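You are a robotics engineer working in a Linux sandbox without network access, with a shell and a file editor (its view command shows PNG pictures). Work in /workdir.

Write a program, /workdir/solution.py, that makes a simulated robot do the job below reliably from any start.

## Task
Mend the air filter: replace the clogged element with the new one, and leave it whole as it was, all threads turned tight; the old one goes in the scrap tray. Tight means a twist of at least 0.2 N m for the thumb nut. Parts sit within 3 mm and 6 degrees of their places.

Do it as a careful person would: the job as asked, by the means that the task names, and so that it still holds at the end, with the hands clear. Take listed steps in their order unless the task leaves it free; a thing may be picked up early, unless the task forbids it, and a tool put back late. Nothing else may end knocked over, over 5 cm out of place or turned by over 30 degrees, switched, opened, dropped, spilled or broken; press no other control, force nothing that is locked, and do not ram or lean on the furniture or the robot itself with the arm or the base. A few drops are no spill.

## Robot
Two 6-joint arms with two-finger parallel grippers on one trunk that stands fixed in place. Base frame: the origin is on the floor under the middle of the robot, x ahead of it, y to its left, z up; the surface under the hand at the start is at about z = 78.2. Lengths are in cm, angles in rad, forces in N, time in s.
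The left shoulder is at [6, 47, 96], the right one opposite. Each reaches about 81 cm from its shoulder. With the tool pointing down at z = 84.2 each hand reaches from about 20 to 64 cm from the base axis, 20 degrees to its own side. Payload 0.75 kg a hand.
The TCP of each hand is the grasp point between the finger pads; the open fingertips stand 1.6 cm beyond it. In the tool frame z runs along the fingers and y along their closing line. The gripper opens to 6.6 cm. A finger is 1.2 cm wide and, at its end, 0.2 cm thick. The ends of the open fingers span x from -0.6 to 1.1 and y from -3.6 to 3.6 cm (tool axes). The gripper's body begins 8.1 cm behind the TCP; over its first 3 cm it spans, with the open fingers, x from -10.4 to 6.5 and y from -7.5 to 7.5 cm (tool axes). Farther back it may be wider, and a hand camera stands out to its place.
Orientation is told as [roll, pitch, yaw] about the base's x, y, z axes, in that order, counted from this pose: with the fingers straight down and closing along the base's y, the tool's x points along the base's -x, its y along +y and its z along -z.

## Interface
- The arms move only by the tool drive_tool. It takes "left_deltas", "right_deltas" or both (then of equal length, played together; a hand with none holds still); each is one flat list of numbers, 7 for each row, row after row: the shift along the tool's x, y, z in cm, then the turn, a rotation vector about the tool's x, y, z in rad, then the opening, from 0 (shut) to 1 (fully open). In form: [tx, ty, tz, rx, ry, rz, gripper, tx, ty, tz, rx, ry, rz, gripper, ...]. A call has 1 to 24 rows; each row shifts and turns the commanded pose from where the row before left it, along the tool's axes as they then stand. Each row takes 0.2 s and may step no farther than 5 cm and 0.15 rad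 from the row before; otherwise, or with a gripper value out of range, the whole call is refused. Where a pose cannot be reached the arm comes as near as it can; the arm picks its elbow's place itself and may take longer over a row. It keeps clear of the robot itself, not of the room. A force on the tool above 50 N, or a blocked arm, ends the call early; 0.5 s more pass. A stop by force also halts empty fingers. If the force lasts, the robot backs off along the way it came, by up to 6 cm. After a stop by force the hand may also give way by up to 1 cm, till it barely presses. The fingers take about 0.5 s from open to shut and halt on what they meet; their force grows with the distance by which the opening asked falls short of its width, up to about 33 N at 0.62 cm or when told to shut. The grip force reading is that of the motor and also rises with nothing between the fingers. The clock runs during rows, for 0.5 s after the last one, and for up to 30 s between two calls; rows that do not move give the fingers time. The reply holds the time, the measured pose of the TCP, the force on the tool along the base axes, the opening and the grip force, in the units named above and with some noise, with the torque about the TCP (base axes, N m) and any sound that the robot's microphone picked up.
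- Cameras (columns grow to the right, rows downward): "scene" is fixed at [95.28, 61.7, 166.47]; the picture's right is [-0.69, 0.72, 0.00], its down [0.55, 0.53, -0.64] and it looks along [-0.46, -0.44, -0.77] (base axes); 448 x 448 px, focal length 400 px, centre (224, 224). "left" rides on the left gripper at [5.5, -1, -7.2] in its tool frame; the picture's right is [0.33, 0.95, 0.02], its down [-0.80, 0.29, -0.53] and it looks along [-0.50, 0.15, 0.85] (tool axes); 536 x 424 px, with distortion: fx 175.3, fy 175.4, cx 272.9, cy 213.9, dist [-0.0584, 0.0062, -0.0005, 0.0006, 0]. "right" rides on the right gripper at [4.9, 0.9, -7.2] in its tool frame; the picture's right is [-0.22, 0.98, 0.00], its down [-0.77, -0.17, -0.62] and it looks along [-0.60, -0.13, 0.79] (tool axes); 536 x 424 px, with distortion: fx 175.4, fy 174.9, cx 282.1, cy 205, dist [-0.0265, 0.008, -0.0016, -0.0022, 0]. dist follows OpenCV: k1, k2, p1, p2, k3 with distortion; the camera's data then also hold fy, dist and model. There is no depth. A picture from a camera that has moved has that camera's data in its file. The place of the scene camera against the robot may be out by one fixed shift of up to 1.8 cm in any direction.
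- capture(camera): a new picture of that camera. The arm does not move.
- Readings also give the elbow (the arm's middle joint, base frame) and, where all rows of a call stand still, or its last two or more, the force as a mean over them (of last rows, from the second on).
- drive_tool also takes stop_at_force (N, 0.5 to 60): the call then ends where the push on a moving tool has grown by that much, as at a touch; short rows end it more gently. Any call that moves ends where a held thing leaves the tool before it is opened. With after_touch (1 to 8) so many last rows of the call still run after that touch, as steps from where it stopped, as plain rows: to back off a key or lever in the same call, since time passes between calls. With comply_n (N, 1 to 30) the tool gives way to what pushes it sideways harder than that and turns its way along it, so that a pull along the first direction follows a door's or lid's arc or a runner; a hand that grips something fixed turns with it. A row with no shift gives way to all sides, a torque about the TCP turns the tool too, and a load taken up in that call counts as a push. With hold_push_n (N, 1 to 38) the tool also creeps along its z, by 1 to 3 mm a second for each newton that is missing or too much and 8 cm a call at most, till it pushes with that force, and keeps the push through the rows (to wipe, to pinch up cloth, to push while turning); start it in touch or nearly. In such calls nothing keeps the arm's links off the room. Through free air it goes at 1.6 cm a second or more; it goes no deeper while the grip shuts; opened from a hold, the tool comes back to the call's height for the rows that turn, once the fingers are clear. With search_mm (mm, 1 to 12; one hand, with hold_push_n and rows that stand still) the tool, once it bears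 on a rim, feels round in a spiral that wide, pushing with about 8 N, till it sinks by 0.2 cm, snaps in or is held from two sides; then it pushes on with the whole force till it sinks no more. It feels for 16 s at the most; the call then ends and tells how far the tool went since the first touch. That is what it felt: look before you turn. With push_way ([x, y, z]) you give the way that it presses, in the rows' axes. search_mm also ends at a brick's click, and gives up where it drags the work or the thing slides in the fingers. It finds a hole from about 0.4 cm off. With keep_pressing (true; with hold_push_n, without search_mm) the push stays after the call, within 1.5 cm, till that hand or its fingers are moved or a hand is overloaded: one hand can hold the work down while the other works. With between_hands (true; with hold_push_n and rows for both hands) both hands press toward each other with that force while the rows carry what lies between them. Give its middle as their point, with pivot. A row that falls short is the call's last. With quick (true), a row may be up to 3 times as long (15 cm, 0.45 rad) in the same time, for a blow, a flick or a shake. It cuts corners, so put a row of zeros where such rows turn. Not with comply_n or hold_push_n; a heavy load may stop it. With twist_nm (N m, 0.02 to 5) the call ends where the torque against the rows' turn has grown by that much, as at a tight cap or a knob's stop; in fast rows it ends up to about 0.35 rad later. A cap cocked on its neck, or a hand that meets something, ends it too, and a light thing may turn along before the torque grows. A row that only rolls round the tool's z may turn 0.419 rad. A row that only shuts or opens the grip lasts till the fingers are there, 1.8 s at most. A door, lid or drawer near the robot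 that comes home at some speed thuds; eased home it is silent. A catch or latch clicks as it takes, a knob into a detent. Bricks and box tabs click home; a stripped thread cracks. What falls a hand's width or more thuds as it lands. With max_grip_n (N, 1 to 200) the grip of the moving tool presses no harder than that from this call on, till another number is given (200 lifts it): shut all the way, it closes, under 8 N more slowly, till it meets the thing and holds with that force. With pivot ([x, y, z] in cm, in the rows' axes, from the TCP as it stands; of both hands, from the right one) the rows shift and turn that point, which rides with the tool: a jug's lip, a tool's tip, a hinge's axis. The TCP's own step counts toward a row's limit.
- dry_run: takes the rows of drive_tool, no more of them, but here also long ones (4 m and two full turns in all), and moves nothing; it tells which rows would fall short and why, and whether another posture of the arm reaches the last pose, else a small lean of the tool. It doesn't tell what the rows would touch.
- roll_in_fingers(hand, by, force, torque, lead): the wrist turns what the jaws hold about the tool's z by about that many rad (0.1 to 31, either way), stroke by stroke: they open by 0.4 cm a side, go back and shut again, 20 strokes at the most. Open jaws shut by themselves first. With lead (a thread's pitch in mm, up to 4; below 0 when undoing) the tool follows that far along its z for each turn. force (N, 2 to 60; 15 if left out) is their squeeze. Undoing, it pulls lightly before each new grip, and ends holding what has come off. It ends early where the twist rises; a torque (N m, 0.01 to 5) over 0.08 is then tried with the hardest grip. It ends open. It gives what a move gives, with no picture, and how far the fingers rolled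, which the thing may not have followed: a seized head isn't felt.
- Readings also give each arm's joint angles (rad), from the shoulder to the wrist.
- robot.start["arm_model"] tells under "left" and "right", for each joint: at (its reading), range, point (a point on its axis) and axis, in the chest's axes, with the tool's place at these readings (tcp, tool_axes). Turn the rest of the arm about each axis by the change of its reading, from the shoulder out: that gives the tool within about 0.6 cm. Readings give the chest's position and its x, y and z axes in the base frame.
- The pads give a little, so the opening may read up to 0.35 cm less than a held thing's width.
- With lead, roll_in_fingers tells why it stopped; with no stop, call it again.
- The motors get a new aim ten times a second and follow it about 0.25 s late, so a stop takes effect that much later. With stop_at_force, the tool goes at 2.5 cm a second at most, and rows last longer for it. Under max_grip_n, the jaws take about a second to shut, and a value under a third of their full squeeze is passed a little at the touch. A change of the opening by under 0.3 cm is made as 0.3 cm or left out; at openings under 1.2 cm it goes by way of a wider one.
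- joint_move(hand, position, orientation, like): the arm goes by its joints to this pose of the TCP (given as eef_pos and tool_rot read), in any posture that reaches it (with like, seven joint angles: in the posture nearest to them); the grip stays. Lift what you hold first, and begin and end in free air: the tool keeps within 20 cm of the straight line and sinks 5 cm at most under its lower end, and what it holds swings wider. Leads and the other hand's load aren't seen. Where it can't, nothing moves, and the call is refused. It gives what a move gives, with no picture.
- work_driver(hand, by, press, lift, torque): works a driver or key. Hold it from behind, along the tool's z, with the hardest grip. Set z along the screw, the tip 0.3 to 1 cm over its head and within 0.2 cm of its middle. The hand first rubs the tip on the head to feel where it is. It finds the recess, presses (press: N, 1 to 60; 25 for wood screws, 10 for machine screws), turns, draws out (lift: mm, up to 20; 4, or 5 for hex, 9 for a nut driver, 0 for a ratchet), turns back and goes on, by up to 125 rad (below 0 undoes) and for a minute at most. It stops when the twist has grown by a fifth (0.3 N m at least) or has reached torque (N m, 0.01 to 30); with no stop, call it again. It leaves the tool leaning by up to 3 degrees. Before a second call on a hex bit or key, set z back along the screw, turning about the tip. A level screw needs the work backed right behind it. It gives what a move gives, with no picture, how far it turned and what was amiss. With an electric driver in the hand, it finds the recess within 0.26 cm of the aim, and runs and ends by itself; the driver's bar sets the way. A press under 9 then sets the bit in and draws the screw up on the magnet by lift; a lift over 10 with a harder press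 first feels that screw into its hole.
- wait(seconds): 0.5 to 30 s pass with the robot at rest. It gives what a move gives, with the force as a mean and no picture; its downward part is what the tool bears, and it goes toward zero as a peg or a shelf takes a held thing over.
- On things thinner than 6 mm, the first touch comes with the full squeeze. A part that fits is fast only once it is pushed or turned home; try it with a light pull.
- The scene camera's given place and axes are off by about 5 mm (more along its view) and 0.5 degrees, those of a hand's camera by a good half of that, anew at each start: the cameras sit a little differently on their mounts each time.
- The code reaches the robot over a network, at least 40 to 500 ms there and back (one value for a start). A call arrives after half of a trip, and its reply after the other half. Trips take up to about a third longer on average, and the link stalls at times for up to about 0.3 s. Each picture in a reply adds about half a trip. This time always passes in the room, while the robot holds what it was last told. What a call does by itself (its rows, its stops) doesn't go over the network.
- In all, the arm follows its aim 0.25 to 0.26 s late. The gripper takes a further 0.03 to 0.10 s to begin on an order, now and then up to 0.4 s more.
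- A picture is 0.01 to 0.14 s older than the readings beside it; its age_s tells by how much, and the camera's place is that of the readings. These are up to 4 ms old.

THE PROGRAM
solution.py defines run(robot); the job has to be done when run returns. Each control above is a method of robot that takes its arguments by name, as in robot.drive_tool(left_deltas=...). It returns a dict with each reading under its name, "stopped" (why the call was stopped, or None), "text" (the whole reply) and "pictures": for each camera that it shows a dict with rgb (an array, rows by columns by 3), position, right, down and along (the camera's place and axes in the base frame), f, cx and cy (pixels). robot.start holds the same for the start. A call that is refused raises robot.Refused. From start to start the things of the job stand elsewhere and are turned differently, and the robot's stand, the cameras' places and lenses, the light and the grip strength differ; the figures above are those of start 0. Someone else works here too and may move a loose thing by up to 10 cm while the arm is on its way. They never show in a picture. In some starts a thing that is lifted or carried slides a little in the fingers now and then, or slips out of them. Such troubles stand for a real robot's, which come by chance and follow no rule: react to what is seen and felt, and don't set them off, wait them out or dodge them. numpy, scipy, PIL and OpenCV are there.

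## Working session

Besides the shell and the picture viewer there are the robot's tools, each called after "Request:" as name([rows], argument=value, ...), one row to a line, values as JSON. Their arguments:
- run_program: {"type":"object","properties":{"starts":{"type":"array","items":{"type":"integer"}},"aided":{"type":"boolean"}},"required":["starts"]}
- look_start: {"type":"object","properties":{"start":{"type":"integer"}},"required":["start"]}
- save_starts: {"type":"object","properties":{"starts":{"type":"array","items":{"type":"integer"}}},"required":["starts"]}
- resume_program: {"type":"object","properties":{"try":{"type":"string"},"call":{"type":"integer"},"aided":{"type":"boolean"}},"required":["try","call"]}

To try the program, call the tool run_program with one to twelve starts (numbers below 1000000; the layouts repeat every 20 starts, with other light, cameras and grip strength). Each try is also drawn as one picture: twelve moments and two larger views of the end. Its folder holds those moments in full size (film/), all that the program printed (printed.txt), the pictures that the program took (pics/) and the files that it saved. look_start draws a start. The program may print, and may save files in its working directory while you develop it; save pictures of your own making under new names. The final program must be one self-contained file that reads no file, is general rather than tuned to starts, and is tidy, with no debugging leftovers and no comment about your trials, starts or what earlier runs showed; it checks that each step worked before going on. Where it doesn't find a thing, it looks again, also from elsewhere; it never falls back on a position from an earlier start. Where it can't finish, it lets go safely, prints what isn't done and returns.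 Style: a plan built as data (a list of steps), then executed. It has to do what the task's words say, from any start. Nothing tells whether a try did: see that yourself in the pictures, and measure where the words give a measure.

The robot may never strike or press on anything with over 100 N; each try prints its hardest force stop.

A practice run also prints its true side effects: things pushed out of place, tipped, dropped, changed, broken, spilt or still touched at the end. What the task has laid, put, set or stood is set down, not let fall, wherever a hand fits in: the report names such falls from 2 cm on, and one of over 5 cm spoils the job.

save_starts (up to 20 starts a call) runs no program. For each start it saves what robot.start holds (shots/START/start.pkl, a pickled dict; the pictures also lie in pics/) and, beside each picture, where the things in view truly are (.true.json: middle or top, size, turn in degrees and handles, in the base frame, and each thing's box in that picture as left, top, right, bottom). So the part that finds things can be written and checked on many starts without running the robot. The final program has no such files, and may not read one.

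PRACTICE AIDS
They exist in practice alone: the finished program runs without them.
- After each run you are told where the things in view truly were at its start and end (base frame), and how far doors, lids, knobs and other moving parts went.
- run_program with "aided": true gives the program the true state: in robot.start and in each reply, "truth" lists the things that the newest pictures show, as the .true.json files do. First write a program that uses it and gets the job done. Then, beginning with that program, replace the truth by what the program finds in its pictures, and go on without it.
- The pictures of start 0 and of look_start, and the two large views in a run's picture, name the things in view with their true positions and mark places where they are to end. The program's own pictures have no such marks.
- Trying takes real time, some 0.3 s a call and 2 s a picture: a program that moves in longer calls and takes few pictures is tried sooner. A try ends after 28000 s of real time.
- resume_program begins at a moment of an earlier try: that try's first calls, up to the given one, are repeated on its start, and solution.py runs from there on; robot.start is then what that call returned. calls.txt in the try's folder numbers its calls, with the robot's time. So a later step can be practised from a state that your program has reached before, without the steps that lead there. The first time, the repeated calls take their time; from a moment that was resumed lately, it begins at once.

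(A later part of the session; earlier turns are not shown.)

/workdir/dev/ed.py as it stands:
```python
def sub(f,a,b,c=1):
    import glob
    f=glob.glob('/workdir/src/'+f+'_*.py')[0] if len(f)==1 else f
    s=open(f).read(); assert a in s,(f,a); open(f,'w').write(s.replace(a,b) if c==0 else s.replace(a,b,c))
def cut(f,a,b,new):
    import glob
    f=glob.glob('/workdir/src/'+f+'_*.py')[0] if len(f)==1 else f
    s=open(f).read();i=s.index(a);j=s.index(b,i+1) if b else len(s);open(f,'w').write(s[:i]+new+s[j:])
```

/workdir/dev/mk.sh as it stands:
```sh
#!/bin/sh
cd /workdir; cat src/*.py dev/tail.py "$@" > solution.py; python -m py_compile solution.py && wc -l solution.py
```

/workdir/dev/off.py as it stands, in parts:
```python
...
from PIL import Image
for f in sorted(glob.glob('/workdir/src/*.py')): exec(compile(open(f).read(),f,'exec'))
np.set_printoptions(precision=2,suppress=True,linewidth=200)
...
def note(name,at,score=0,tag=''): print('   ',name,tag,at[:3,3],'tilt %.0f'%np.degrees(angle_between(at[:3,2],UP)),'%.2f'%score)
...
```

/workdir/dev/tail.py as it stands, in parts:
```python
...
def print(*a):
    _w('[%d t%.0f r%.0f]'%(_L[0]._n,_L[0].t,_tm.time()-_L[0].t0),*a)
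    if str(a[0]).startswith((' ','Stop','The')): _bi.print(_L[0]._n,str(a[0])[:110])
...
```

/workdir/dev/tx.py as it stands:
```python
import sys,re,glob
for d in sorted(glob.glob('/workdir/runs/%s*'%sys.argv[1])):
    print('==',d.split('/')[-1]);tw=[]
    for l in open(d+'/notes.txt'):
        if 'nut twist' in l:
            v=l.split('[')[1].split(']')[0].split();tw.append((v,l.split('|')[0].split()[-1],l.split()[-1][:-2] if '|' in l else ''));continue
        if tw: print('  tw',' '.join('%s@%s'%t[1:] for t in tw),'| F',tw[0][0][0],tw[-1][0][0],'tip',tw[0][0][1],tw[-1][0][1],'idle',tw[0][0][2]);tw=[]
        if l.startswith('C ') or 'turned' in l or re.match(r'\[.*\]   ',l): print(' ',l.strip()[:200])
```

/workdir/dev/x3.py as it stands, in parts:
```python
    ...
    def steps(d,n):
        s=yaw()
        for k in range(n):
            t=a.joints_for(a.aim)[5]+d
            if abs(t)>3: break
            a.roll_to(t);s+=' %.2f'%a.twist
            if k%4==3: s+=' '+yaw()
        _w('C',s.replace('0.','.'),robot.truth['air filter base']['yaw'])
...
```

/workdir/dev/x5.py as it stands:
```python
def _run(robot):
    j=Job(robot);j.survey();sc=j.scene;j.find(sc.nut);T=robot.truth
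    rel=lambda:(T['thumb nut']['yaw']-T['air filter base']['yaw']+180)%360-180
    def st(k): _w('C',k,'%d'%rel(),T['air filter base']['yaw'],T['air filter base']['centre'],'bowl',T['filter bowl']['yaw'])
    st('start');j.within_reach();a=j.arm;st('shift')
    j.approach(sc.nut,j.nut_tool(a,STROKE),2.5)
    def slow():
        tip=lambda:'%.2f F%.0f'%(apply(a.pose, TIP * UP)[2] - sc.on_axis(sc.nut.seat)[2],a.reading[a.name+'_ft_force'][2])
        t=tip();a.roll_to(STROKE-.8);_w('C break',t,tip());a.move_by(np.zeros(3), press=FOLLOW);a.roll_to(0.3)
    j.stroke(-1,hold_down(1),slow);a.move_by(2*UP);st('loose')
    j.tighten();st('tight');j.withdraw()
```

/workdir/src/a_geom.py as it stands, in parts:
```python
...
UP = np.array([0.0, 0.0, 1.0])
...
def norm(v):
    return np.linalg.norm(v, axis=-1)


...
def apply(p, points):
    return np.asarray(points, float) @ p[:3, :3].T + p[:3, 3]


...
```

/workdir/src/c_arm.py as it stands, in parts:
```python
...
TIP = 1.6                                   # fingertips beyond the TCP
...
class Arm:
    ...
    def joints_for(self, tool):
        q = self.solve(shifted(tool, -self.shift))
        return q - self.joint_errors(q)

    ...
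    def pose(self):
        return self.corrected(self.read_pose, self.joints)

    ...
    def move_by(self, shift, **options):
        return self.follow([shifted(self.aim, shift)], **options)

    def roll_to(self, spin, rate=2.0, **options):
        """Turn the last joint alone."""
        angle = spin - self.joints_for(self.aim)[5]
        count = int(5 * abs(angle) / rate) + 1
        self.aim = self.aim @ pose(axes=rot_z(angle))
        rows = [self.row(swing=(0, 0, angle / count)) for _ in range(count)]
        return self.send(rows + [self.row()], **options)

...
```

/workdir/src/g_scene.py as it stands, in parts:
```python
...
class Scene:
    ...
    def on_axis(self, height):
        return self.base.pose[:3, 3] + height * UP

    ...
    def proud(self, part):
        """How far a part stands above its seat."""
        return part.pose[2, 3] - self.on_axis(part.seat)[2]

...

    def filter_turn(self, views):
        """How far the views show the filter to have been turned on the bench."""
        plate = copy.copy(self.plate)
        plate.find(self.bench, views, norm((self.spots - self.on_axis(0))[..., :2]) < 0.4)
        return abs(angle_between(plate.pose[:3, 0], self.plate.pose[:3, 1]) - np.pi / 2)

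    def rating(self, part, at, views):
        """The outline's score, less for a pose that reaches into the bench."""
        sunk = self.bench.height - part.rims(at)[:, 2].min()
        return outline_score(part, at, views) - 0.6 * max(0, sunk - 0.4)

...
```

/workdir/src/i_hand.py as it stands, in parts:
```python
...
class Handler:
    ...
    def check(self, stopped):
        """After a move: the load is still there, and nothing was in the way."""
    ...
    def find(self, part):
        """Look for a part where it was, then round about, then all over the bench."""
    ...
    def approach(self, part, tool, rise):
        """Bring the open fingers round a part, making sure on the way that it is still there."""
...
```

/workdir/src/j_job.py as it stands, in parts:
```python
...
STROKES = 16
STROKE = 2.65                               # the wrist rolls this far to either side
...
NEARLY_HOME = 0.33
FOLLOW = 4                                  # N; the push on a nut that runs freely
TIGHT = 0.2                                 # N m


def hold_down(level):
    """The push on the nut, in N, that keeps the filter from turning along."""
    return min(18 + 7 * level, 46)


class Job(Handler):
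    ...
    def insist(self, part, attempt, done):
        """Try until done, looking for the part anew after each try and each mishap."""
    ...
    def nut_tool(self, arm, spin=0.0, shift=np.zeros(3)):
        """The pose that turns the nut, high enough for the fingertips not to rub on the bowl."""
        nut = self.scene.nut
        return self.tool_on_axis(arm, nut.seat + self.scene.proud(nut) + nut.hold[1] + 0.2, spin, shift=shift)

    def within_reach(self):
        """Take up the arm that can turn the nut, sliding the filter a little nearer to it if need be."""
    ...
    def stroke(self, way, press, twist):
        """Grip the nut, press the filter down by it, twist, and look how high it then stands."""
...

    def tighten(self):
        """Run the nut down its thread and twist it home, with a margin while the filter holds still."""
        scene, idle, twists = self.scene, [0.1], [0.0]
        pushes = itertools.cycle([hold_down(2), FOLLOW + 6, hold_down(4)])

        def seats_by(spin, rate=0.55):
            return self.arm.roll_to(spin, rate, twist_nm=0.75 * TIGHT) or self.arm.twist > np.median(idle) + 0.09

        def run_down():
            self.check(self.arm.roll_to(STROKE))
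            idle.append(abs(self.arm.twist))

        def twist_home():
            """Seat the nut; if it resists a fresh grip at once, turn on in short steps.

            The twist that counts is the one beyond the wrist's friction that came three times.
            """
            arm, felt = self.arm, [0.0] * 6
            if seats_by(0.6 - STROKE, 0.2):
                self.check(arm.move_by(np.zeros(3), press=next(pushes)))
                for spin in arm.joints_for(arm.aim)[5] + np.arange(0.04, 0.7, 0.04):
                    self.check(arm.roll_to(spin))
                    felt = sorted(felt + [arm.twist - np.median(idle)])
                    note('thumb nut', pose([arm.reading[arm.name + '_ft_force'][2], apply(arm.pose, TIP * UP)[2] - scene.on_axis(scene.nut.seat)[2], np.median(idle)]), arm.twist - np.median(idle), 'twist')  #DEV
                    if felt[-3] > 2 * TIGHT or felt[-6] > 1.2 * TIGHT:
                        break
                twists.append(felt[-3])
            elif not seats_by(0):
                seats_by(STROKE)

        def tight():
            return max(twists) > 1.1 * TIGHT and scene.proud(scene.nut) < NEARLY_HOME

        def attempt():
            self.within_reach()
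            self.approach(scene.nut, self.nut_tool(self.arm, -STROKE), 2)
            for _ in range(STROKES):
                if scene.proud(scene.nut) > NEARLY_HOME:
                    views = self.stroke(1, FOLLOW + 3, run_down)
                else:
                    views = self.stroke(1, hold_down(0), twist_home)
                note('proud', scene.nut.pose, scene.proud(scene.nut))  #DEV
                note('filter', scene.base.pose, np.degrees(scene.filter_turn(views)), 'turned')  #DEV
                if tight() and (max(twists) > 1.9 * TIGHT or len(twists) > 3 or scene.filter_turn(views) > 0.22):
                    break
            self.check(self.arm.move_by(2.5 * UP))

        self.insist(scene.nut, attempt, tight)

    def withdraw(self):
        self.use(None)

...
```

Request:
run_program(starts=[53,55,46,33,62,64,65,66], aided=true)

```text
start 53: the program ran to its end; ended at 288 s after 203 calls; force stops 0; side effects: none; picture: runs/029_start53/film.png
truly, at the start (base frame, cm): air filter base middle [44.3, 3.3, 84.7], turned -112.0 degrees; new element middle [47.6, 24.3, 82.1], turned -74.0 degrees; element retainer middle [44.3, 3.3, 88.2], turned -112.0 degrees; filter bowl middle [44.3, 3.3, 86.0], turned -112.0 degrees; thumb nut middle [44.3, 3.3, 90.5], turned -56.0 degrees; clogged element middle [44.3, 3.3, 85.0], turned -112.0 degrees; scrap top [40.6, -27.2, 79.1], turned -94.0 degrees; spares board middle [47.4, 22.1, 79.2], turned -79.0 degrees; scrap tray middle [40.6, -27.2, 80.2], turned -94.0 degrees; air filter leaflet middle [49.9, 53.2, 92.2], turned -93.0 degrees; mixing cup middle [64.8, 37.6, 80.8], turned -139.0 degrees; used cotton swab middle [68.0, 17.2, 78.9], turned -89.0 degrees; air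 hose middle [69.3, 7.5, 79.6]
truly, at the end (base frame, cm): air filter base middle [42.4, 5.4, 84.7], turned -130.0 degrees; new element middle [47.6, 24.3, 82.1], turned -74.0 degrees; element retainer middle [42.5, 5.4, 88.2], turned -130.0 degrees; filter bowl middle [42.4, 5.3, 86.0], turned -127.0 degrees; thumb nut middle [42.4, 5.4, 90.2], turned -138.0 degrees; clogged element middle [42.5, 5.4, 85.0], turned -130.0 degrees; scrap top [40.6, -27.2, 79.1], turned -94.0 degrees; scrap tray middle [40.6, -27.2, 80.2], turned -94.0 degrees; air filter leaflet middle [49.9, 53.2, 92.2], turned -93.0 degrees; spares board middle [47.4, 22.1, 79.2], turned -79.0 degrees
truly, parts that move: airbrush needle stop turns from 0 (shut) to 360 (open) degrees: 0 at the start, 0 to 0 on the way, 0 at the end

start 55: the program ran to its end; ended at 259 s after 174 calls; force stops 0; side effects: none; picture: runs/029_start55/film.png
truly, at the start (base frame, cm): air filter base middle [40.7, 8.1, 83.5], turned -113.0 degrees; new element middle [52.8, 21.3, 80.8], turned -116.0 degrees; element retainer middle [40.7, 8.1, 87.1], turned -113.0 degrees; filter bowl middle [40.7, 8.1, 84.8], turned -113.0 degrees; thumb nut middle [40.7, 8.1, 89.1], turned -113.0 degrees; clogged element middle [40.7, 8.1, 83.8], turned -113.0 degrees; scrap top [41.0, -15.6, 77.9], turned -114.0 degrees; scrap tray middle [41.0, -15.6, 78.9], turned -114.0 degrees; spares board middle [49.9, 23.3, 77.9], turned -125.0 degrees; air filter leaflet middle [54.3, 53.8, 90.7], turned -90.0 degrees; used cotton swab middle [69.1, 16.3, 77.7], turned -88.0 degrees; mixing cup middle [71.2, 39.9, 79.4], turned -114.0 degrees; air hose middle [68.6, 7.4, 78.3]; airbrush needle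 stop middle [63.9, -32.7, 78.0], turned to 0.0 degrees (shut 0.0, open 360.0)
truly, at the end (base frame, cm): air filter base middle [40.3, 8.5, 83.5], turned -153.0 degrees; new element middle [52.8, 21.3, 80.8], turned -116.0 degrees; element retainer middle [40.3, 8.5, 87.1], turned -152.0 degrees; filter bowl middle [40.3, 8.6, 84.8], turned 161.0 degrees; thumb nut middle [40.3, 8.5, 89.1], turned -167.0 degrees; clogged element middle [40.3, 8.5, 83.8], turned -152.0 degrees; scrap top [41.0, -15.6, 77.9], turned -114.0 degrees; air filter leaflet middle [54.3, 53.8, 90.7], turned -90.0 degrees; scrap tray middle [41.0, -15.6, 78.9], turned -114.0 degrees; spares board middle [49.9, 23.3, 77.9], turned -125.0 degrees
truly, parts that move: airbrush needle stop turns from 0 (shut) to 360 (open) degrees: 0 at the start, 0 to 0 on the way, 0 at the end

start 46: the program ran to its end; ended at 242 s after 180 calls; force stops 0; side effects: none; picture: runs/029_start46/film.png
truly, at the start (base frame, cm): air filter base middle [46.5, 6.6, 84.5], turned -63.0 degrees; new element middle [48.4, 24.0, 81.8], turned -82.0 degrees; element retainer middle [46.5, 6.6, 88.1], turned -63.0 degrees; filter bowl middle [46.5, 6.6, 85.8], turned -63.0 degrees; thumb nut middle [46.5, 6.6, 90.2], turned -63.0 degrees; clogged element middle [46.5, 6.6, 84.8], turned -63.0 degrees; scrap top [49.2, -16.4, 78.7], turned -77.0 degrees; scrap tray middle [49.2, -16.4, 79.7], turned -77.0 degrees; spares board middle [48.4, 22.9, 78.8], turned -86.0 degrees; air filter leaflet middle [41.3, 58.1, 92.4], turned -79.0 degrees; used cotton swab middle [67.9, 28.1, 78.5], turned -77.0 degrees
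truly, at the end (base frame, cm): air filter base middle [46.3, 6.7, 84.5], turned -68.0 degrees; new element middle [48.4, 24.0, 81.8], turned -82.0 degrees; element retainer middle [46.3, 6.7, 88.1], turned -68.0 degrees; filter bowl middle [46.3, 6.7, 85.8], turned -68.0 degrees; thumb nut middle [46.3, 6.7, 90.2], turned -82.0 degrees; clogged element middle [46.3, 6.7, 84.8], turned -68.0 degrees; scrap top [49.2, -16.4, 78.7], turned -77.0 degrees; air filter leaflet middle [41.3, 58.1, 92.4], turned -79.0 degrees; spares board middle [48.4, 22.9, 78.8], turned -86.0 degrees; scrap tray middle [49.2, -16.4, 79.7], turned -77.0 degrees
truly, parts that move: airbrush needle stop turns from 0 (shut) to 360 (open) degrees: 0 at the start, 0 to 0 on the way, 0 at the end; airbrush air button slides from 0 (shut) to 2 (open) mm: -0 at the start, -0 to -0 on the way, -0 at the end

start 33: the program ran to its end; ended at 276 s after 200 calls; force stops 0; side effects: none; picture: runs/029_start33/film.png
truly, at the start (base frame, cm): air filter base middle [44.3, 3.3, 84.7], turned -112.0 degrees; new element middle [47.6, 24.3, 82.1], turned -74.0 degrees; element retainer middle [44.3, 3.3, 88.2], turned -112.0 degrees; filter bowl middle [44.3, 3.3, 86.0], turned -112.0 degrees; thumb nut middle [44.3, 3.3, 90.5], turned -56.0 degrees; clogged element middle [44.3, 3.3, 85.0], turned -112.0 degrees; scrap top [40.6, -27.2, 79.1], turned -94.0 degrees; spares board middle [47.4, 22.1, 79.2], turned -79.0 degrees; scrap tray middle [40.6, -27.2, 80.2], turned -94.0 degrees; air filter leaflet middle [49.9, 53.2, 92.2], turned -93.0 degrees; mixing cup middle [64.8, 37.6, 80.8], turned -139.0 degrees; used cotton swab middle [68.0, 17.2, 78.9],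 turned -89.0 degrees; air hose middle [69.3, 7.5, 79.6]
truly, at the end (base frame, cm): air filter base middle [42.4, 3.9, 84.7], turned -125.0 degrees; new element middle [47.6, 24.3, 82.1], turned -74.0 degrees; element retainer middle [42.4, 3.8, 88.2], turned -125.0 degrees; filter bowl middle [42.4, 3.9, 86.0], turned -111.0 degrees; thumb nut middle [42.4, 3.9, 90.2], turned -138.0 degrees; clogged element middle [42.4, 3.8, 85.0], turned -125.0 degrees; scrap top [40.6, -27.2, 79.1], turned -94.0 degrees; scrap tray middle [40.6, -27.2, 80.2], turned -94.0 degrees; air filter leaflet middle [49.9, 53.2, 92.2], turned -93.0 degrees; spares board middle [47.4, 22.1, 79.2], turned -79.0 degrees
truly, parts that move: airbrush needle stop turns from 0 (shut) to 360 (open) degrees: 0 at the start, 0 to 0 on the way, 0 at the end

start 62: the program ran to its end; ended at 211 s after 141 calls; force stops 0; side effects: none; picture: runs/029_start62/film.png
truly, at the start (base frame, cm): air filter base middle [42.3, 2.9, 83.7], turned -104.0 degrees; new element middle [41.7, 21.7, 81.0], turned -153.0 degrees; element retainer middle [42.3, 2.9, 87.3], turned -104.0 degrees; filter bowl middle [42.3, 2.9, 85.0], turned -104.0 degrees; thumb nut middle [42.3, 2.9, 89.4], turned -104.0 degrees; clogged element middle [42.3, 2.9, 84.0], turned -104.0 degrees; scrap top [44.9, -18.4, 77.9], turned -98.0 degrees; spares board middle [40.1, 19.7, 78.0], turned -89.0 degrees; scrap tray middle [44.9, -18.4, 79.0], turned -98.0 degrees; used cotton swab middle [62.8, 17.1, 77.7], turned -84.0 degrees; air filter leaflet middle [41.4, 50.5, 91.0], turned -81.0 degrees; airbrush needle stop middle [60.7, -32.1, 78.1], turned to 0.0 degrees (shut 0.0, open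 360.0); air hose middle [66.9, 7.0, 78.4]
truly, at the end (base frame, cm): air filter base middle [42.3, 3.0, 83.7], turned -104.0 degrees; new element middle [41.7, 21.7, 81.0], turned -153.0 degrees; element retainer middle [42.3, 3.0, 87.3], turned -104.0 degrees; filter bowl middle [42.3, 3.0, 85.0], turned -104.0 degrees; thumb nut middle [42.3, 3.0, 89.4], turned -117.0 degrees; clogged element middle [42.3, 3.0, 84.0], turned -104.0 degrees; scrap top [44.9, -18.4, 77.9], turned -98.0 degrees; air filter leaflet middle [41.4, 50.5, 91.0], turned -81.0 degrees; spares board middle [40.1, 19.7, 78.0], turned -89.0 degrees; scrap tray middle [44.9, -18.4, 79.0], turned -98.0 degrees
truly, parts that move: airbrush needle stop turns from 0 (shut) to 360 (open) degrees: 0 at the start, 0 to 0 on the way, 0 at the end; airbrush paint lever turns from 0 (shut) to 22 (open) degrees: -0 at the start, -0 to -0 on the way, -0 at the end

start 64: the program ran to its end; ended at 327 s after 187 calls; force stops 0; side effects: none; picture: runs/029_start64/film.png
truly, at the start (base frame, cm): air filter base middle [43.6, 1.6, 84.3], turned -127.0 degrees; new element middle [37.8, 23.5, 81.5], turned -38.0 degrees; element retainer middle [43.6, 1.6, 87.8], turned -127.0 degrees; filter bowl middle [43.6, 1.6, 85.6], turned -127.0 degrees; thumb nut middle [43.6, 1.6, 89.8], turned -127.0 degrees; clogged element middle [43.6, 1.6, 84.5], turned -127.0 degrees; scrap top [52.0, -17.4, 78.6], turned -101.0 degrees; scrap tray middle [52.0, -17.4, 79.7], turned -101.0 degrees; spares board middle [42.5, 24.0, 78.6], turned -43.0 degrees; airbrush needle stop middle [66.7, -27.9, 78.8], turned to 0.0 degrees (shut 0.0, open 360.0)
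truly, at the end (base frame, cm): air filter base middle [41.8, 3.8, 84.3], turned -129.0 degrees; new element middle [37.8, 23.5, 81.5], turned -38.0 degrees; element retainer middle [41.8, 3.8, 87.8], turned -130.0 degrees; filter bowl middle [41.7, 3.8, 85.6], turned -129.0 degrees; thumb nut middle [41.8, 3.8, 89.8], turned -152.0 degrees; clogged element middle [41.8, 3.8, 84.5], turned -129.0 degrees; scrap top [52.0, -17.4, 78.6], turned -101.0 degrees; air filter leaflet middle [42.8, 56.3, 92.1], turned -81.0 degrees; spares board middle [42.5, 24.0, 78.6], turned -43.0 degrees
truly, parts that move: airbrush needle stop turns from 0 (shut) to 360 (open) degrees: 0 at the start, 0 to 0 on the way, 0 at the end; airbrush air button slides from 0 (shut) to 2 (open) mm: -0 at the start, -0 to -0 on the way, -0 at the end

start 65: the program ran to its end; ended at 289 s after 176 calls; force stops 0; side effects: none; picture: runs/029_start65/film.png
truly, at the start (base frame, cm): air filter base middle [34.3, 11.6, 84.6], turned -112.0 degrees; new element middle [42.0, 24.1, 81.9], turned 45.0 degrees; element retainer middle [34.3, 11.6, 88.1], turned -112.0 degrees; filter bowl middle [34.3, 11.6, 85.9], turned -112.0 degrees; thumb nut middle [34.3, 11.6, 90.2], turned -86.0 degrees; clogged element middle [34.3, 11.6, 84.8], turned -112.0 degrees; scrap top [41.4, -13.0, 79.0], turned -83.0 degrees; scrap tray middle [41.4, -13.0, 80.2], turned -83.0 degrees; spares board middle [39.6, 26.9, 79.1], turned -98.0 degrees; air filter leaflet middle [42.5, 57.6, 92.2], turned -102.0 degrees
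truly, at the end (base frame, cm): air filter base middle [33.4, 11.6, 84.6], turned -122.0 degrees; new element middle [42.0, 24.1, 81.9], turned 45.0 degrees; element retainer middle [33.4, 11.5, 88.1], turned -122.0 degrees; filter bowl middle [33.4, 11.6, 85.9], turned -122.0 degrees; thumb nut middle [33.4, 11.6, 90.1], turned -137.0 degrees; clogged element middle [33.3, 11.6, 84.8], turned -122.0 degrees; scrap top [41.4, -13.0, 79.0], turned -83.0 degrees; air filter leaflet middle [42.5, 57.6, 92.2], turned -102.0 degrees; spares board middle [39.6, 26.9, 79.1], turned -98.0 degrees; scrap tray middle [41.4, -13.0, 80.2], turned -83.0 degrees; airbrush middle [55.0, -33.8, 79.5], turned -87.0 degrees; airbrush needle stop middle [56.0, -27.4, 79.2], turned to 0.0 degrees (shut 0.0, open 360.0)
truly, parts that move: airbrush needle stop turns from 0 (shut) to 360 (open) degrees: 0 at the start, 0 to 0 on the way, 0 at the end

start 66: the program ran to its end; ended at 201 s after 160 calls; force stops 0; side effects: none; picture: runs/029_start66/film.png
truly, at the start (base frame, cm): air filter base middle [46.4, 6.6, 84.5], turned -63.0 degrees; new element middle [48.4, 24.0, 81.8], turned -82.0 degrees; element retainer middle [46.4, 6.6, 88.1], turned -63.0 degrees; filter bowl middle [46.4, 6.6, 85.8], turned -63.0 degrees; thumb nut middle [46.4, 6.6, 90.2], turned -63.0 degrees; clogged element middle [46.4, 6.6, 84.8], turned -63.0 degrees; scrap top [49.2, -16.4, 78.7], turned -77.0 degrees; scrap tray middle [49.2, -16.4, 79.7], turned -77.0 degrees; spares board middle [48.4, 22.9, 78.8], turned -86.0 degrees
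truly, at the end (base frame, cm): air filter base middle [46.5, 6.7, 84.5], turned -67.0 degrees; new element middle [48.4, 24.0, 81.8], turned -82.0 degrees; element retainer middle [46.5, 6.7, 88.1], turned -67.0 degrees; filter bowl middle [46.4, 6.6, 85.8], turned -77.0 degrees; thumb nut middle [46.5, 6.7, 90.2], turned -78.0 degrees; clogged element middle [46.5, 6.7, 84.8], turned -67.0 degrees; scrap top [49.2, -16.4, 78.7], turned -77.0 degrees; air filter leaflet middle [41.3, 58.1, 92.4], turned -79.0 degrees; spares board middle [48.4, 22.9, 78.8], turned -86.0 degrees; scrap tray middle [49.2, -16.4, 79.7], turned -77.0 degrees
truly, parts that move: airbrush needle stop turns from 0 (shut) to 360 (open) degrees: 0 at the start, 0 to 0 on the way, 0 at the end; airbrush air button slides from 0 (shut) to 2 (open) mm: -0 at the start, -0 to -0 on the way, -0 at the end
```

```bash
cd /workdir && python dev/tx.py 029 | sed -E 's/\[[ 0-9.-]+\] tilt 0//; s/\| true.*yaw/ true/'
```

```text
== 029_start33
  C start 56 -112.0 [44.3, 3.3, 84.7] bowl -112.0
  C shift 56 -127.0 [42.5, 3.7, 84.7] bowl -113.0
  C break 0.69 F24 0.69 F24
  C loose -173 -125.0 [42.4, 3.9, 84.7] bowl -111.0
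  147 filter turned  2.29  true -125.0
  159 filter turned  2.29  true -125.0
  173 filter turned  2.29  true -125.0
  tw 0.16@-128 0.29@-129 0.30@-130 0.36@-132 0.39@-134 0.45@-136 0.50@-137 | F 19.2 20. tip 0.41 0.31 idle 0.1
  192 filter turned  2.29  true -125.0
  C tight -13 -125.0 [42.4, 3.9, 84.7] bowl -111.0
== 029_start46
  C start 0 -63.0 [46.5, 6.6, 84.5] bowl -63.0
  C shift 0 -63.0 [46.5, 6.6, 84.5] bowl -63.0
  C break 0.35 F24 0.28 F24
  C loose 132 -63.0 [46.4, 6.6, 84.5] bowl -63.0
  115 filter turned  0.00  true -64.0
  tw 0.19@-65 0.21@-67 0.28@-68 0.28@-69 0.31@-71 0.40@-73 0.39@-74 0.30@-76 | F 20.7 17.3 tip 0.11 -0.1 idle 0.1
  146 filter turned  0.00  true -64.0
  tw 0.23@-77 0.22@-77 0.19@-77 0.14@-77 0.08@-77 0.03@-77 0.19@-77 0.19@-77 0.34@-78 0.43@-78 0.34@-80 0.45@-81 0.40@-82 0.39@-82 | F 0.5 7.6 tip 0.34 0.3 idle 0.1
  172 filter turned  4.58  true -68.0
  C tight -14 -68.0 [46.3, 6.7, 84.5] bowl -68.0
== 029_start53
  C start 56 -112.0 [44.3, 3.3, 84.7] bowl -112.0
  C shift 56 -117.0 [42.8, 5.2, 84.7] bowl -113.0
  C break 0.62 F21 0.62 F23
  C loose -174 -116.0 [42.8, 5.0, 84.7] bowl -113.0
  132 filter turned  4.58  true -116.0
  153 filter turned  4.58  true -117.0
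  173 filter turned  11.46  true -123.0
  tw 0.19@-126 0.25@-127 0.25@-129 0.32@-131 0.28@-133 0.31@-135 0.30@-137 | F 20.4 22.7 tip 0.12 -0.03 idle 0.1
  195 filter turned  20.63  true -130.0
  C tight -8 -130.0 [42.4, 5.4, 84.7] bowl -127.0
== 029_start55
  C start 0 -113.0 [40.7, 8.1, 83.5] bowl -113.0
  C shift 0 -113.0 [40.7, 8.1, 83.5] bowl -113.0
  C break 0.37 F25 0.09 F19
  C loose 124 -113.0 [40.5, 8.4, 83.5] bowl -158.0
  109 filter turned  0.00  true -112.0
  tw 0.19@-122 0.34@-122 0.37@-123 0.35@-125 0.38@-126 0.24@-128 0.25@-130 | F 21.5 19.9 tip 0.28 0.1 idle 0.1
  132 filter turned  4.58  true -117.0
  tw 0.23@-131 0.22@-133 0.22@-136 0.22@-138 0.17@-140 0.20@-143 0.19@-145 0.18@-147 0.19@-149 0.20@-151 0.20@-153 0.21@-156 0.26@-158 0.26@-160 0.22@-163 0.20@-165 0.19@-167 | F 6.6 4.6 tip 0.15 0.18 idle 0.1
  166 filter turned  38.96  true -153.0
  C tight -14 -153.0 [40.3, 8.5, 83.5] bowl 161.0
== 029_start62
  C start 0 -104.0 [42.3, 2.9, 83.7] bowl -104.0
  C shift 0 -104.0 [42.3, 2.9, 83.7] bowl -104.0
  C break 0.39 F22 0.40 F25
  C loose 137 -104.0 [42.3, 2.9, 83.7] bowl -104.0
  110 filter turned  0.00  true -104.0
  tw 0.43@-117 0.42@-117 0.49@-117 | F 19.6 19.3 tip 0.38 0.31 idle 0.1
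  133 filter turned  0.00  true -104.0
  C tight -13 -104.0 [42.3, 3.0, 83.7] bowl -104.0
== 029_start64
  C start 0 -127.0 [43.6, 1.6, 84.3] bowl -127.0
  C shift 0 -127.0 [41.8, 3.6, 84.3] bowl -127.0
  C break 0.54 F21 0.53 F28
  C loose 133 -127.0 [41.8, 3.7, 84.3] bowl -127.0
  135 filter turned  0.00  true -127.0
  tw 0.19@-136 0.15@-136 0.01@-136 0.05@-136 0.13@-136 0.22@-138 0.27@-140 0.28@-142 0.27@-144 0.30@-146 0.32@-148 0.40@-150 | F 19.5 22.5 tip 0.28 0. idle 0.1
  162 filter turned  0.00  true -128.0
  tw 0.46@-151 0.58@-151 0.51@-151 | F 5.8 4. tip 0.49 0.48 idle 0.1
  179 filter turned  2.29  true -129.0
  C tight -23 -129.0 [41.8, 3.8, 84.3] bowl -129.0
== 029_start65
  C start 26 -112.0 [34.3, 11.6, 84.6] bowl -112.0
  C shift 26 -112.0 [34.3, 11.6, 84.6] bowl -112.0
  C break 0.46 F24 0.46 F26
  C loose 160 -112.0 [34.3, 11.6, 84.6] bowl -112.0
  110 filter turned  2.29  true -112.0
  123 filter turned  9.17  true -120.0
  tw 0.05@-133 0.25@-134 0.28@-134 0.37@-134 0.29@-134 0.38@-134 0.50@-134 | F 23.4 17.9 tip 0.42 0.12 idle 0.1
  152 filter turned  9.17  true -121.0
  tw 0.34@-135 0.42@-135 0.46@-136 0.50@-137 | F 4.2 3.1 tip 0.26 0.25 idle 0.1
  168 filter turned  9.17  true -122.0
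  C tight -15 -122.0 [33.4, 11.6, 84.6] bowl -122.0
== 029_start66
  C start 0 -63.0 [46.4, 6.6, 84.5] bowl -63.0
  C shift 0 -63.0 [46.4, 6.6, 84.5] bowl -63.0
  C break 0.61 F26 0.62 F29
  C loose 133 -63.0 [46.6, 6.5, 84.5] bowl -63.0
  125 filter turned  0.00  true -63.0
  tw 0.29@-69 0.37@-71 0.39@-73 0.39@-74 0.25@-76 0.38@-77 | F 20.4 19.8 tip 0.24 0.12 idle 0.1
  152 filter turned  4.58  true -67.0
  C tight -11 -67.0 [46.5, 6.7, 84.5] bowl -77.0
```

```bash
cd /workdir/dev && cat > e_next.py <<'EOF'
from ed import *
cut('g',"    def filter_turn(","    def rating(",'''    def filter_turn(self, views):
        """How far the views show the filter to have been turned clockwise on the bench."""
        plate = copy.copy(self.plate)
        plate.find(self.bench, views, norm((self.spots - self.on_axis(0))[..., :2]) < 0.4)
        along, across, _ = plate.pose[:3, 0] @ self.plate.pose[:3, :3]
        return -np.arctan2(across * np.sign(along), abs(along))

''')
cut('j',"    def tighten(","    def withdraw(",'''    def tighten(self):
        """Run the nut down its thread and twist it home, with a margin while the filter holds still."""
        scene, idle, twists, turns = self.scene, [0.1], [0.0], [0.0, 0.0]

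        def seats_by(spin, rate=0.55):
            return self.arm.roll_to(spin, rate, twist_nm=0.75 * TIGHT) or self.arm.twist > np.median(idle) + 0.09

        def run_down():
            self.check(self.arm.roll_to(STROKE))
            idle.append(abs(self.arm.twist))

        def push():
            """Hard where the filter has just turned along; else light by turns, since the pads then slip less."""
            if turns[-1] - turns[-2] > 0.06:
                return hold_down(4)
            return hold_down(2) if len(twists) % 2 else FOLLOW + 8

        def twist_home():
            """Seat the nut; if it resists a fresh grip at once, turn on in short steps.

            The twist that counts is the one beyond the wrist's friction that came three times.
            """
            arm, felt = self.arm, [0.0] * 6
            if seats_by(0.6 - STROKE, 0.2):
                self.check(arm.move_by(np.zeros(3), press=push()))
                for spin in arm.joints_for(arm.aim)[5] + np.arange(0.04, max(0.21, MOST_TURN - turns[-1]), 0.04):
                    self.check(arm.roll_to(spin))
                    felt = sorted(felt + [arm.twist - np.median(idle)])
                    note('thumb nut', pose([arm.reading[arm.name + '_ft_force'][2], apply(arm.pose, TIP * UP)[2] - scene.on_axis(scene.nut.seat)[2], np.median(idle)]), arm.twist - np.median(idle), 'twist')  #DEV
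                    if felt[-3] > 2 * TIGHT or felt[-6] > 1.2 * TIGHT:
                        break
                twists.append(felt[-3])
            elif not seats_by(0):
                seats_by(STROKE)

        def tight():
            return max(twists) > 1.2 * TIGHT and scene.proud(scene.nut) < NEARLY_HOME

        def attempt():
            self.within_reach()
            self.approach(scene.nut, self.nut_tool(self.arm, -STROKE), 2)
            for _ in range(STROKES):
                if scene.proud(scene.nut) > NEARLY_HOME:
                    self.stroke(1, FOLLOW + 3, run_down)
                else:
                    turns.append(scene.filter_turn(self.stroke(1, hold_down(0), twist_home)))
                    note('filter', scene.base.pose, np.degrees(turns[-1]), 'turned')  #DEV
                note('proud', scene.nut.pose, scene.proud(scene.nut))  #DEV
                if tight() and (max(twists) > 1.8 * TIGHT or len(twists) > 3 or turns[-1] > MOST_TURN / 2):
                    break
            self.check(self.arm.move_by(2.5 * UP))

        self.insist(scene.nut, attempt, tight)
        print(f'  twisted with {max(twists):.2f} N m')

''')
sub('j',"TIGHT = 0.2                                 # N m\n","TIGHT = 0.2                                 # N m\nMOST_TURN = 0.42                            # by which the filter may turn along on the bench\n")
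EOF
python e_next.py && cd .. && sed -n '/def tighten/,/def withdraw/p' src/j_job.py | head -5
```

```text
    def tighten(self):
        """Run the nut down its thread and twist it home, with a margin while the filter holds still."""
        scene, idle, twists, turns = self.scene, [0.1], [0.0], [0.0, 0.0]

        def seats_by(spin, rate=0.55):
```

```bash
cd /workdir && dev/mk.sh dev/x5.py && df -h /workdir | tail -1 && du -sh runs
```

```text
1945 solution.py
/dev/vda        252G  8.3G   73G  11% /
6.5G	runs
```

Request:
run_program(starts=[53,55,46,64], aided=true)

```text
start 53: the program ran to its end; ended at 260 s after 179 calls; force stops 0; side effects: none; picture: runs/030_start53/film.png
truly, at the start (base frame, cm): air filter base middle [44.3, 3.3, 84.7], turned -112.0 degrees; new element middle [47.6, 24.3, 82.1], turned -74.0 degrees; element retainer middle [44.3, 3.3, 88.2], turned -112.0 degrees; filter bowl middle [44.3, 3.3, 86.0], turned -112.0 degrees; thumb nut middle [44.3, 3.3, 90.5], turned -56.0 degrees; clogged element middle [44.3, 3.3, 85.0], turned -112.0 degrees; scrap top [40.6, -27.2, 79.1], turned -94.0 degrees; spares board middle [47.4, 22.1, 79.2], turned -79.0 degrees; scrap tray middle [40.6, -27.2, 80.2], turned -94.0 degrees; air filter leaflet middle [49.9, 53.2, 92.2], turned -93.0 degrees; mixing cup middle [64.8, 37.6, 80.8], turned -139.0 degrees; used cotton swab middle [68.0, 17.2, 78.9], turned -89.0 degrees; air hose middle [69.3, 7.5, 79.6]
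truly, at the end (base frame, cm): air filter base middle [42.8, 5.5, 84.7], turned -125.0 degrees; new element middle [47.6, 24.3, 82.1], turned -74.0 degrees; element retainer middle [42.8, 5.4, 88.2], turned -124.0 degrees; filter bowl middle [42.8, 5.5, 86.0], turned -125.0 degrees; thumb nut middle [42.8, 5.5, 90.2], turned -132.0 degrees; clogged element middle [42.8, 5.4, 85.0], turned -124.0 degrees; scrap top [40.6, -27.2, 79.1], turned -94.0 degrees; scrap tray middle [40.6, -27.2, 80.2], turned -94.0 degrees; air filter leaflet middle [49.9, 53.2, 92.2], turned -93.0 degrees; spares board middle [47.4, 22.1, 79.2], turned -79.0 degrees
truly, parts that move: airbrush needle stop turns from 0 (shut) to 360 (open) degrees: 0 at the start, 0 to 0 on the way, 0 at the end
178   twisted with 0.29 N m

start 55: the program ran to its end; ended at 241 s after 164 calls; force stops 0; side effects: none; picture: runs/030_start55/film.png
truly, at the start (base frame, cm): air filter base middle [40.7, 8.1, 83.5], turned -113.0 degrees; new element middle [52.8, 21.3, 80.8], turned -116.0 degrees; element retainer middle [40.7, 8.1, 87.1], turned -113.0 degrees; filter bowl middle [40.7, 8.1, 84.8], turned -113.0 degrees; thumb nut middle [40.7, 8.1, 89.1], turned -113.0 degrees; clogged element middle [40.7, 8.1, 83.8], turned -113.0 degrees; scrap top [41.0, -15.6, 77.9], turned -114.0 degrees; scrap tray middle [41.0, -15.6, 78.9], turned -114.0 degrees; spares board middle [49.9, 23.3, 77.9], turned -125.0 degrees; air filter leaflet middle [54.3, 53.8, 90.7], turned -90.0 degrees; used cotton swab middle [69.1, 16.3, 77.7], turned -88.0 degrees; mixing cup middle [71.2, 39.9, 79.4], turned -114.0 degrees; air hose middle [68.6, 7.4, 78.3]; airbrush needle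 stop middle [63.9, -32.7, 78.0], turned to 0.0 degrees (shut 0.0, open 360.0)
truly, at the end (base frame, cm): air filter base middle [40.2, 8.8, 83.5], turned -120.0 degrees; new element middle [52.8, 21.3, 80.8], turned -116.0 degrees; element retainer middle [40.2, 8.7, 87.1], turned -119.0 degrees; filter bowl middle [40.2, 8.8, 84.8], turned -115.0 degrees; thumb nut middle [40.2, 8.8, 89.1], turned -136.0 degrees; clogged element middle [40.2, 8.7, 83.8], turned -119.0 degrees; scrap top [41.0, -15.6, 77.9], turned -114.0 degrees; air filter leaflet middle [54.3, 53.8, 90.7], turned -90.0 degrees; scrap tray middle [41.0, -15.6, 78.9], turned -114.0 degrees; spares board middle [49.9, 23.3, 77.9], turned -125.0 degrees
truly, parts that move: airbrush needle stop turns from 0 (shut) to 360 (open) degrees: 0 at the start, 0 to 0 on the way, 0 at the end
163   twisted with 0.37 N m

start 46: the program ran to its end; ended at 259 s after 196 calls; force stops 0; side effects: none; picture: runs/030_start46/film.png
truly, at the start (base frame, cm): air filter base middle [46.5, 6.6, 84.5], turned -63.0 degrees; new element middle [48.4, 24.0, 81.8], turned -82.0 degrees; element retainer middle [46.5, 6.6, 88.1], turned -63.0 degrees; filter bowl middle [46.5, 6.6, 85.8], turned -63.0 degrees; thumb nut middle [46.5, 6.6, 90.2], turned -63.0 degrees; clogged element middle [46.5, 6.6, 84.8], turned -63.0 degrees; scrap top [49.2, -16.4, 78.7], turned -77.0 degrees; scrap tray middle [49.2, -16.4, 79.7], turned -77.0 degrees; spares board middle [48.4, 22.9, 78.8], turned -86.0 degrees; air filter leaflet middle [41.3, 58.1, 92.4], turned -79.0 degrees; used cotton swab middle [67.9, 28.1, 78.5], turned -77.0 degrees
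truly, at the end (base frame, cm): air filter base middle [46.3, 6.7, 84.5], turned -64.0 degrees; new element middle [48.4, 24.0, 81.8], turned -82.0 degrees; element retainer middle [46.3, 6.7, 88.1], turned -64.0 degrees; filter bowl middle [46.4, 6.7, 85.8], turned -65.0 degrees; thumb nut middle [46.3, 6.7, 90.2], turned -81.0 degrees; clogged element middle [46.3, 6.7, 84.8], turned -64.0 degrees; scrap top [49.2, -16.4, 78.7], turned -77.0 degrees; air filter leaflet middle [41.3, 58.1, 92.4], turned -79.0 degrees; spares board middle [48.4, 22.9, 78.8], turned -86.0 degrees; scrap tray middle [49.2, -16.4, 79.7], turned -77.0 degrees
truly, parts that move: airbrush needle stop turns from 0 (shut) to 360 (open) degrees: 0 at the start, 0 to 0 on the way, 0 at the end; airbrush air button slides from 0 (shut) to 2 (open) mm: -0 at the start, -0 to -0 on the way, -0 at the end
195   twisted with 0.35 N m

start 64: the program ran to its end; ended at 290 s after 162 calls; force stops 0; side effects: none; picture: runs/030_start64/film.png
truly, at the start (base frame, cm): air filter base middle [43.6, 1.6, 84.3], turned -127.0 degrees; new element middle [37.8, 23.5, 81.5], turned -38.0 degrees; element retainer middle [43.6, 1.6, 87.8], turned -127.0 degrees; filter bowl middle [43.6, 1.6, 85.6], turned -127.0 degrees; thumb nut middle [43.6, 1.6, 89.8], turned -127.0 degrees; clogged element middle [43.6, 1.6, 84.5], turned -127.0 degrees; scrap top [52.0, -17.4, 78.6], turned -101.0 degrees; scrap tray middle [52.0, -17.4, 79.7], turned -101.0 degrees; spares board middle [42.5, 24.0, 78.6], turned -43.0 degrees; airbrush needle stop middle [66.7, -27.9, 78.8], turned to 0.0 degrees (shut 0.0, open 360.0)
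truly, at the end (base frame, cm): air filter base middle [41.9, 3.7, 84.3], turned -127.0 degrees; new element middle [37.8, 23.5, 81.5], turned -38.0 degrees; element retainer middle [41.9, 3.7, 87.8], turned -127.0 degrees; filter bowl middle [41.9, 3.7, 85.6], turned -127.0 degrees; thumb nut middle [41.9, 3.7, 89.8], turned -140.0 degrees; clogged element middle [41.9, 3.7, 84.5], turned -127.0 degrees; scrap top [52.0, -17.4, 78.6], turned -101.0 degrees; air filter leaflet middle [42.8, 56.3, 92.1], turned -81.0 degrees; spares board middle [42.5, 24.0, 78.6], turned -43.0 degrees
truly, parts that move: airbrush needle stop turns from 0 (shut) to 360 (open) degrees: 0 at the start, 0 to 0 on the way, 0 at the end; airbrush air button slides from 0 (shut) to 2 (open) mm: -0 at the start, -0 to -0 on the way, -0 at the end
161   twisted with 0.41 N m
```

```bash
cd /workdir && python - <<'EOF'
import sys; sys.path.insert(0,'dev')
from ed import *
s=open('src/f_things.py').read()
print(repr(s[-300:])); print(repr(open('src/g_scene.py').read()[:200]))
EOF
cat > dev/final.py <<'EOF'
import glob,re,ast,collections
s='\n\n\n'.join(open(f).read().strip('\n') for f in sorted(glob.glob('/workdir/src/*.py')))+'\n'
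s=''.join(l for l in s.splitlines(True) if '#DEV' not in l)
s=re.sub(r'\n{4,}','\n\n\n',s)
open('/workdir/solution.py','w').write(s)
t=ast.parse(s)
words=collections.Counter(re.findall(r'[A-Za-z_]\w*',re.sub(r'""".*?"""|#[^\n]*','',s,flags=re.S)))
defs={n.name for n in ast.walk(t) if isinstance(n,(ast.FunctionDef,ast.ClassDef))}
st={n.id for n in ast.walk(t) if isinstance(n,ast.Name) and isinstance(n.ctx,ast.Store)}
print('once',[w for w in defs|st if words[w]==1])
sa={n.attr for n in ast.walk(t) if isinstance(n,ast.Attribute) and isinstance(n.ctx,ast.Store)}
la={n.attr for n in ast.walk(t) if isinstance(n,ast.Attribute) and isinstance(n.ctx,ast.Load)}
print('attrs never read',sa-la)
for f in ast.walk(t):
    if isinstance(f,ast.FunctionDef):
        S={n.id for n in ast.walk(f) if isinstance(n,ast.Name) and isinstance(n.ctx,ast.Store)}|{a.arg for a in f.args.args}
        L={n.id for n in ast.walk(f) if isinstance(n,ast.Name) and isinstance(n.ctx,ast.Load)}
        if S-L-{'_'}: print('unused in',f.name,S-L-{'_'})
import builtins
allS=st|defs|{a.arg for n in ast.walk(t) if isinstance(n,ast.arguments) for a in n.args+[x for x in (n.vararg,n.kwarg) if x]}|{(a.asname or a.name) for n in ast.walk(t) if isinstance(n,(ast.Import,ast.ImportFrom)) for a in n.names}
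print('undefined',{n.id for n in ast.walk(t) if isinstance(n,ast.Name)}-allS-set(dir(builtins)))
print(len(s.splitlines()),'lines; long:',[(i+1,len(l)) for i,l in enumerate(s.splitlines()) if len(l)>120])
print([l for l in s.splitlines() if re.search(r'truth|open\(|pickle|note\(',l)])
EOF
python dev/final.py
```

```text
"3, 0.35), leeway=(0.13, 0.2, 0.3)),\n    'scrap tray': dict(boxes=[(-7.5, 7.5, -6, 6, 0.4), (-7.5, -7, -6, 6, 3), (7, 7.5, -6, 6, 3),\n                              (-7.5, 7.5, -6, -5.5, 3), (-7.5, 7.5, 5.5, 6, 3)], level=2.2,\n                       tone=(0.9, -0.1, -0.2), leeway=(0.48, 0.4, 1.0)),\n}\n"
'FIXED = 1e-4\nSTANDING = (0.5, 0.5, 0.01, FIXED, FIXED, FIXED, 0.02)\nUPRIGHT = (0.5, 0.5, 0.5, FIXED, FIXED, FIXED, FIXED)\nLOOSE = (0.5, 0.5, 0.4, 0.2, 0.2, 0.2, FIXED)\nHELD = (0.3, 0.1, 0.3, 0.005, 0.'
once ['run']
attrs never read set()
unused in refit_held {'self'}
unused in set_down {'short'}
undefined {'trouble'}
1870 lines; long: [(708, 121), (987, 123), (1581, 121), (1598, 127), (1715, 124)]
[]
```

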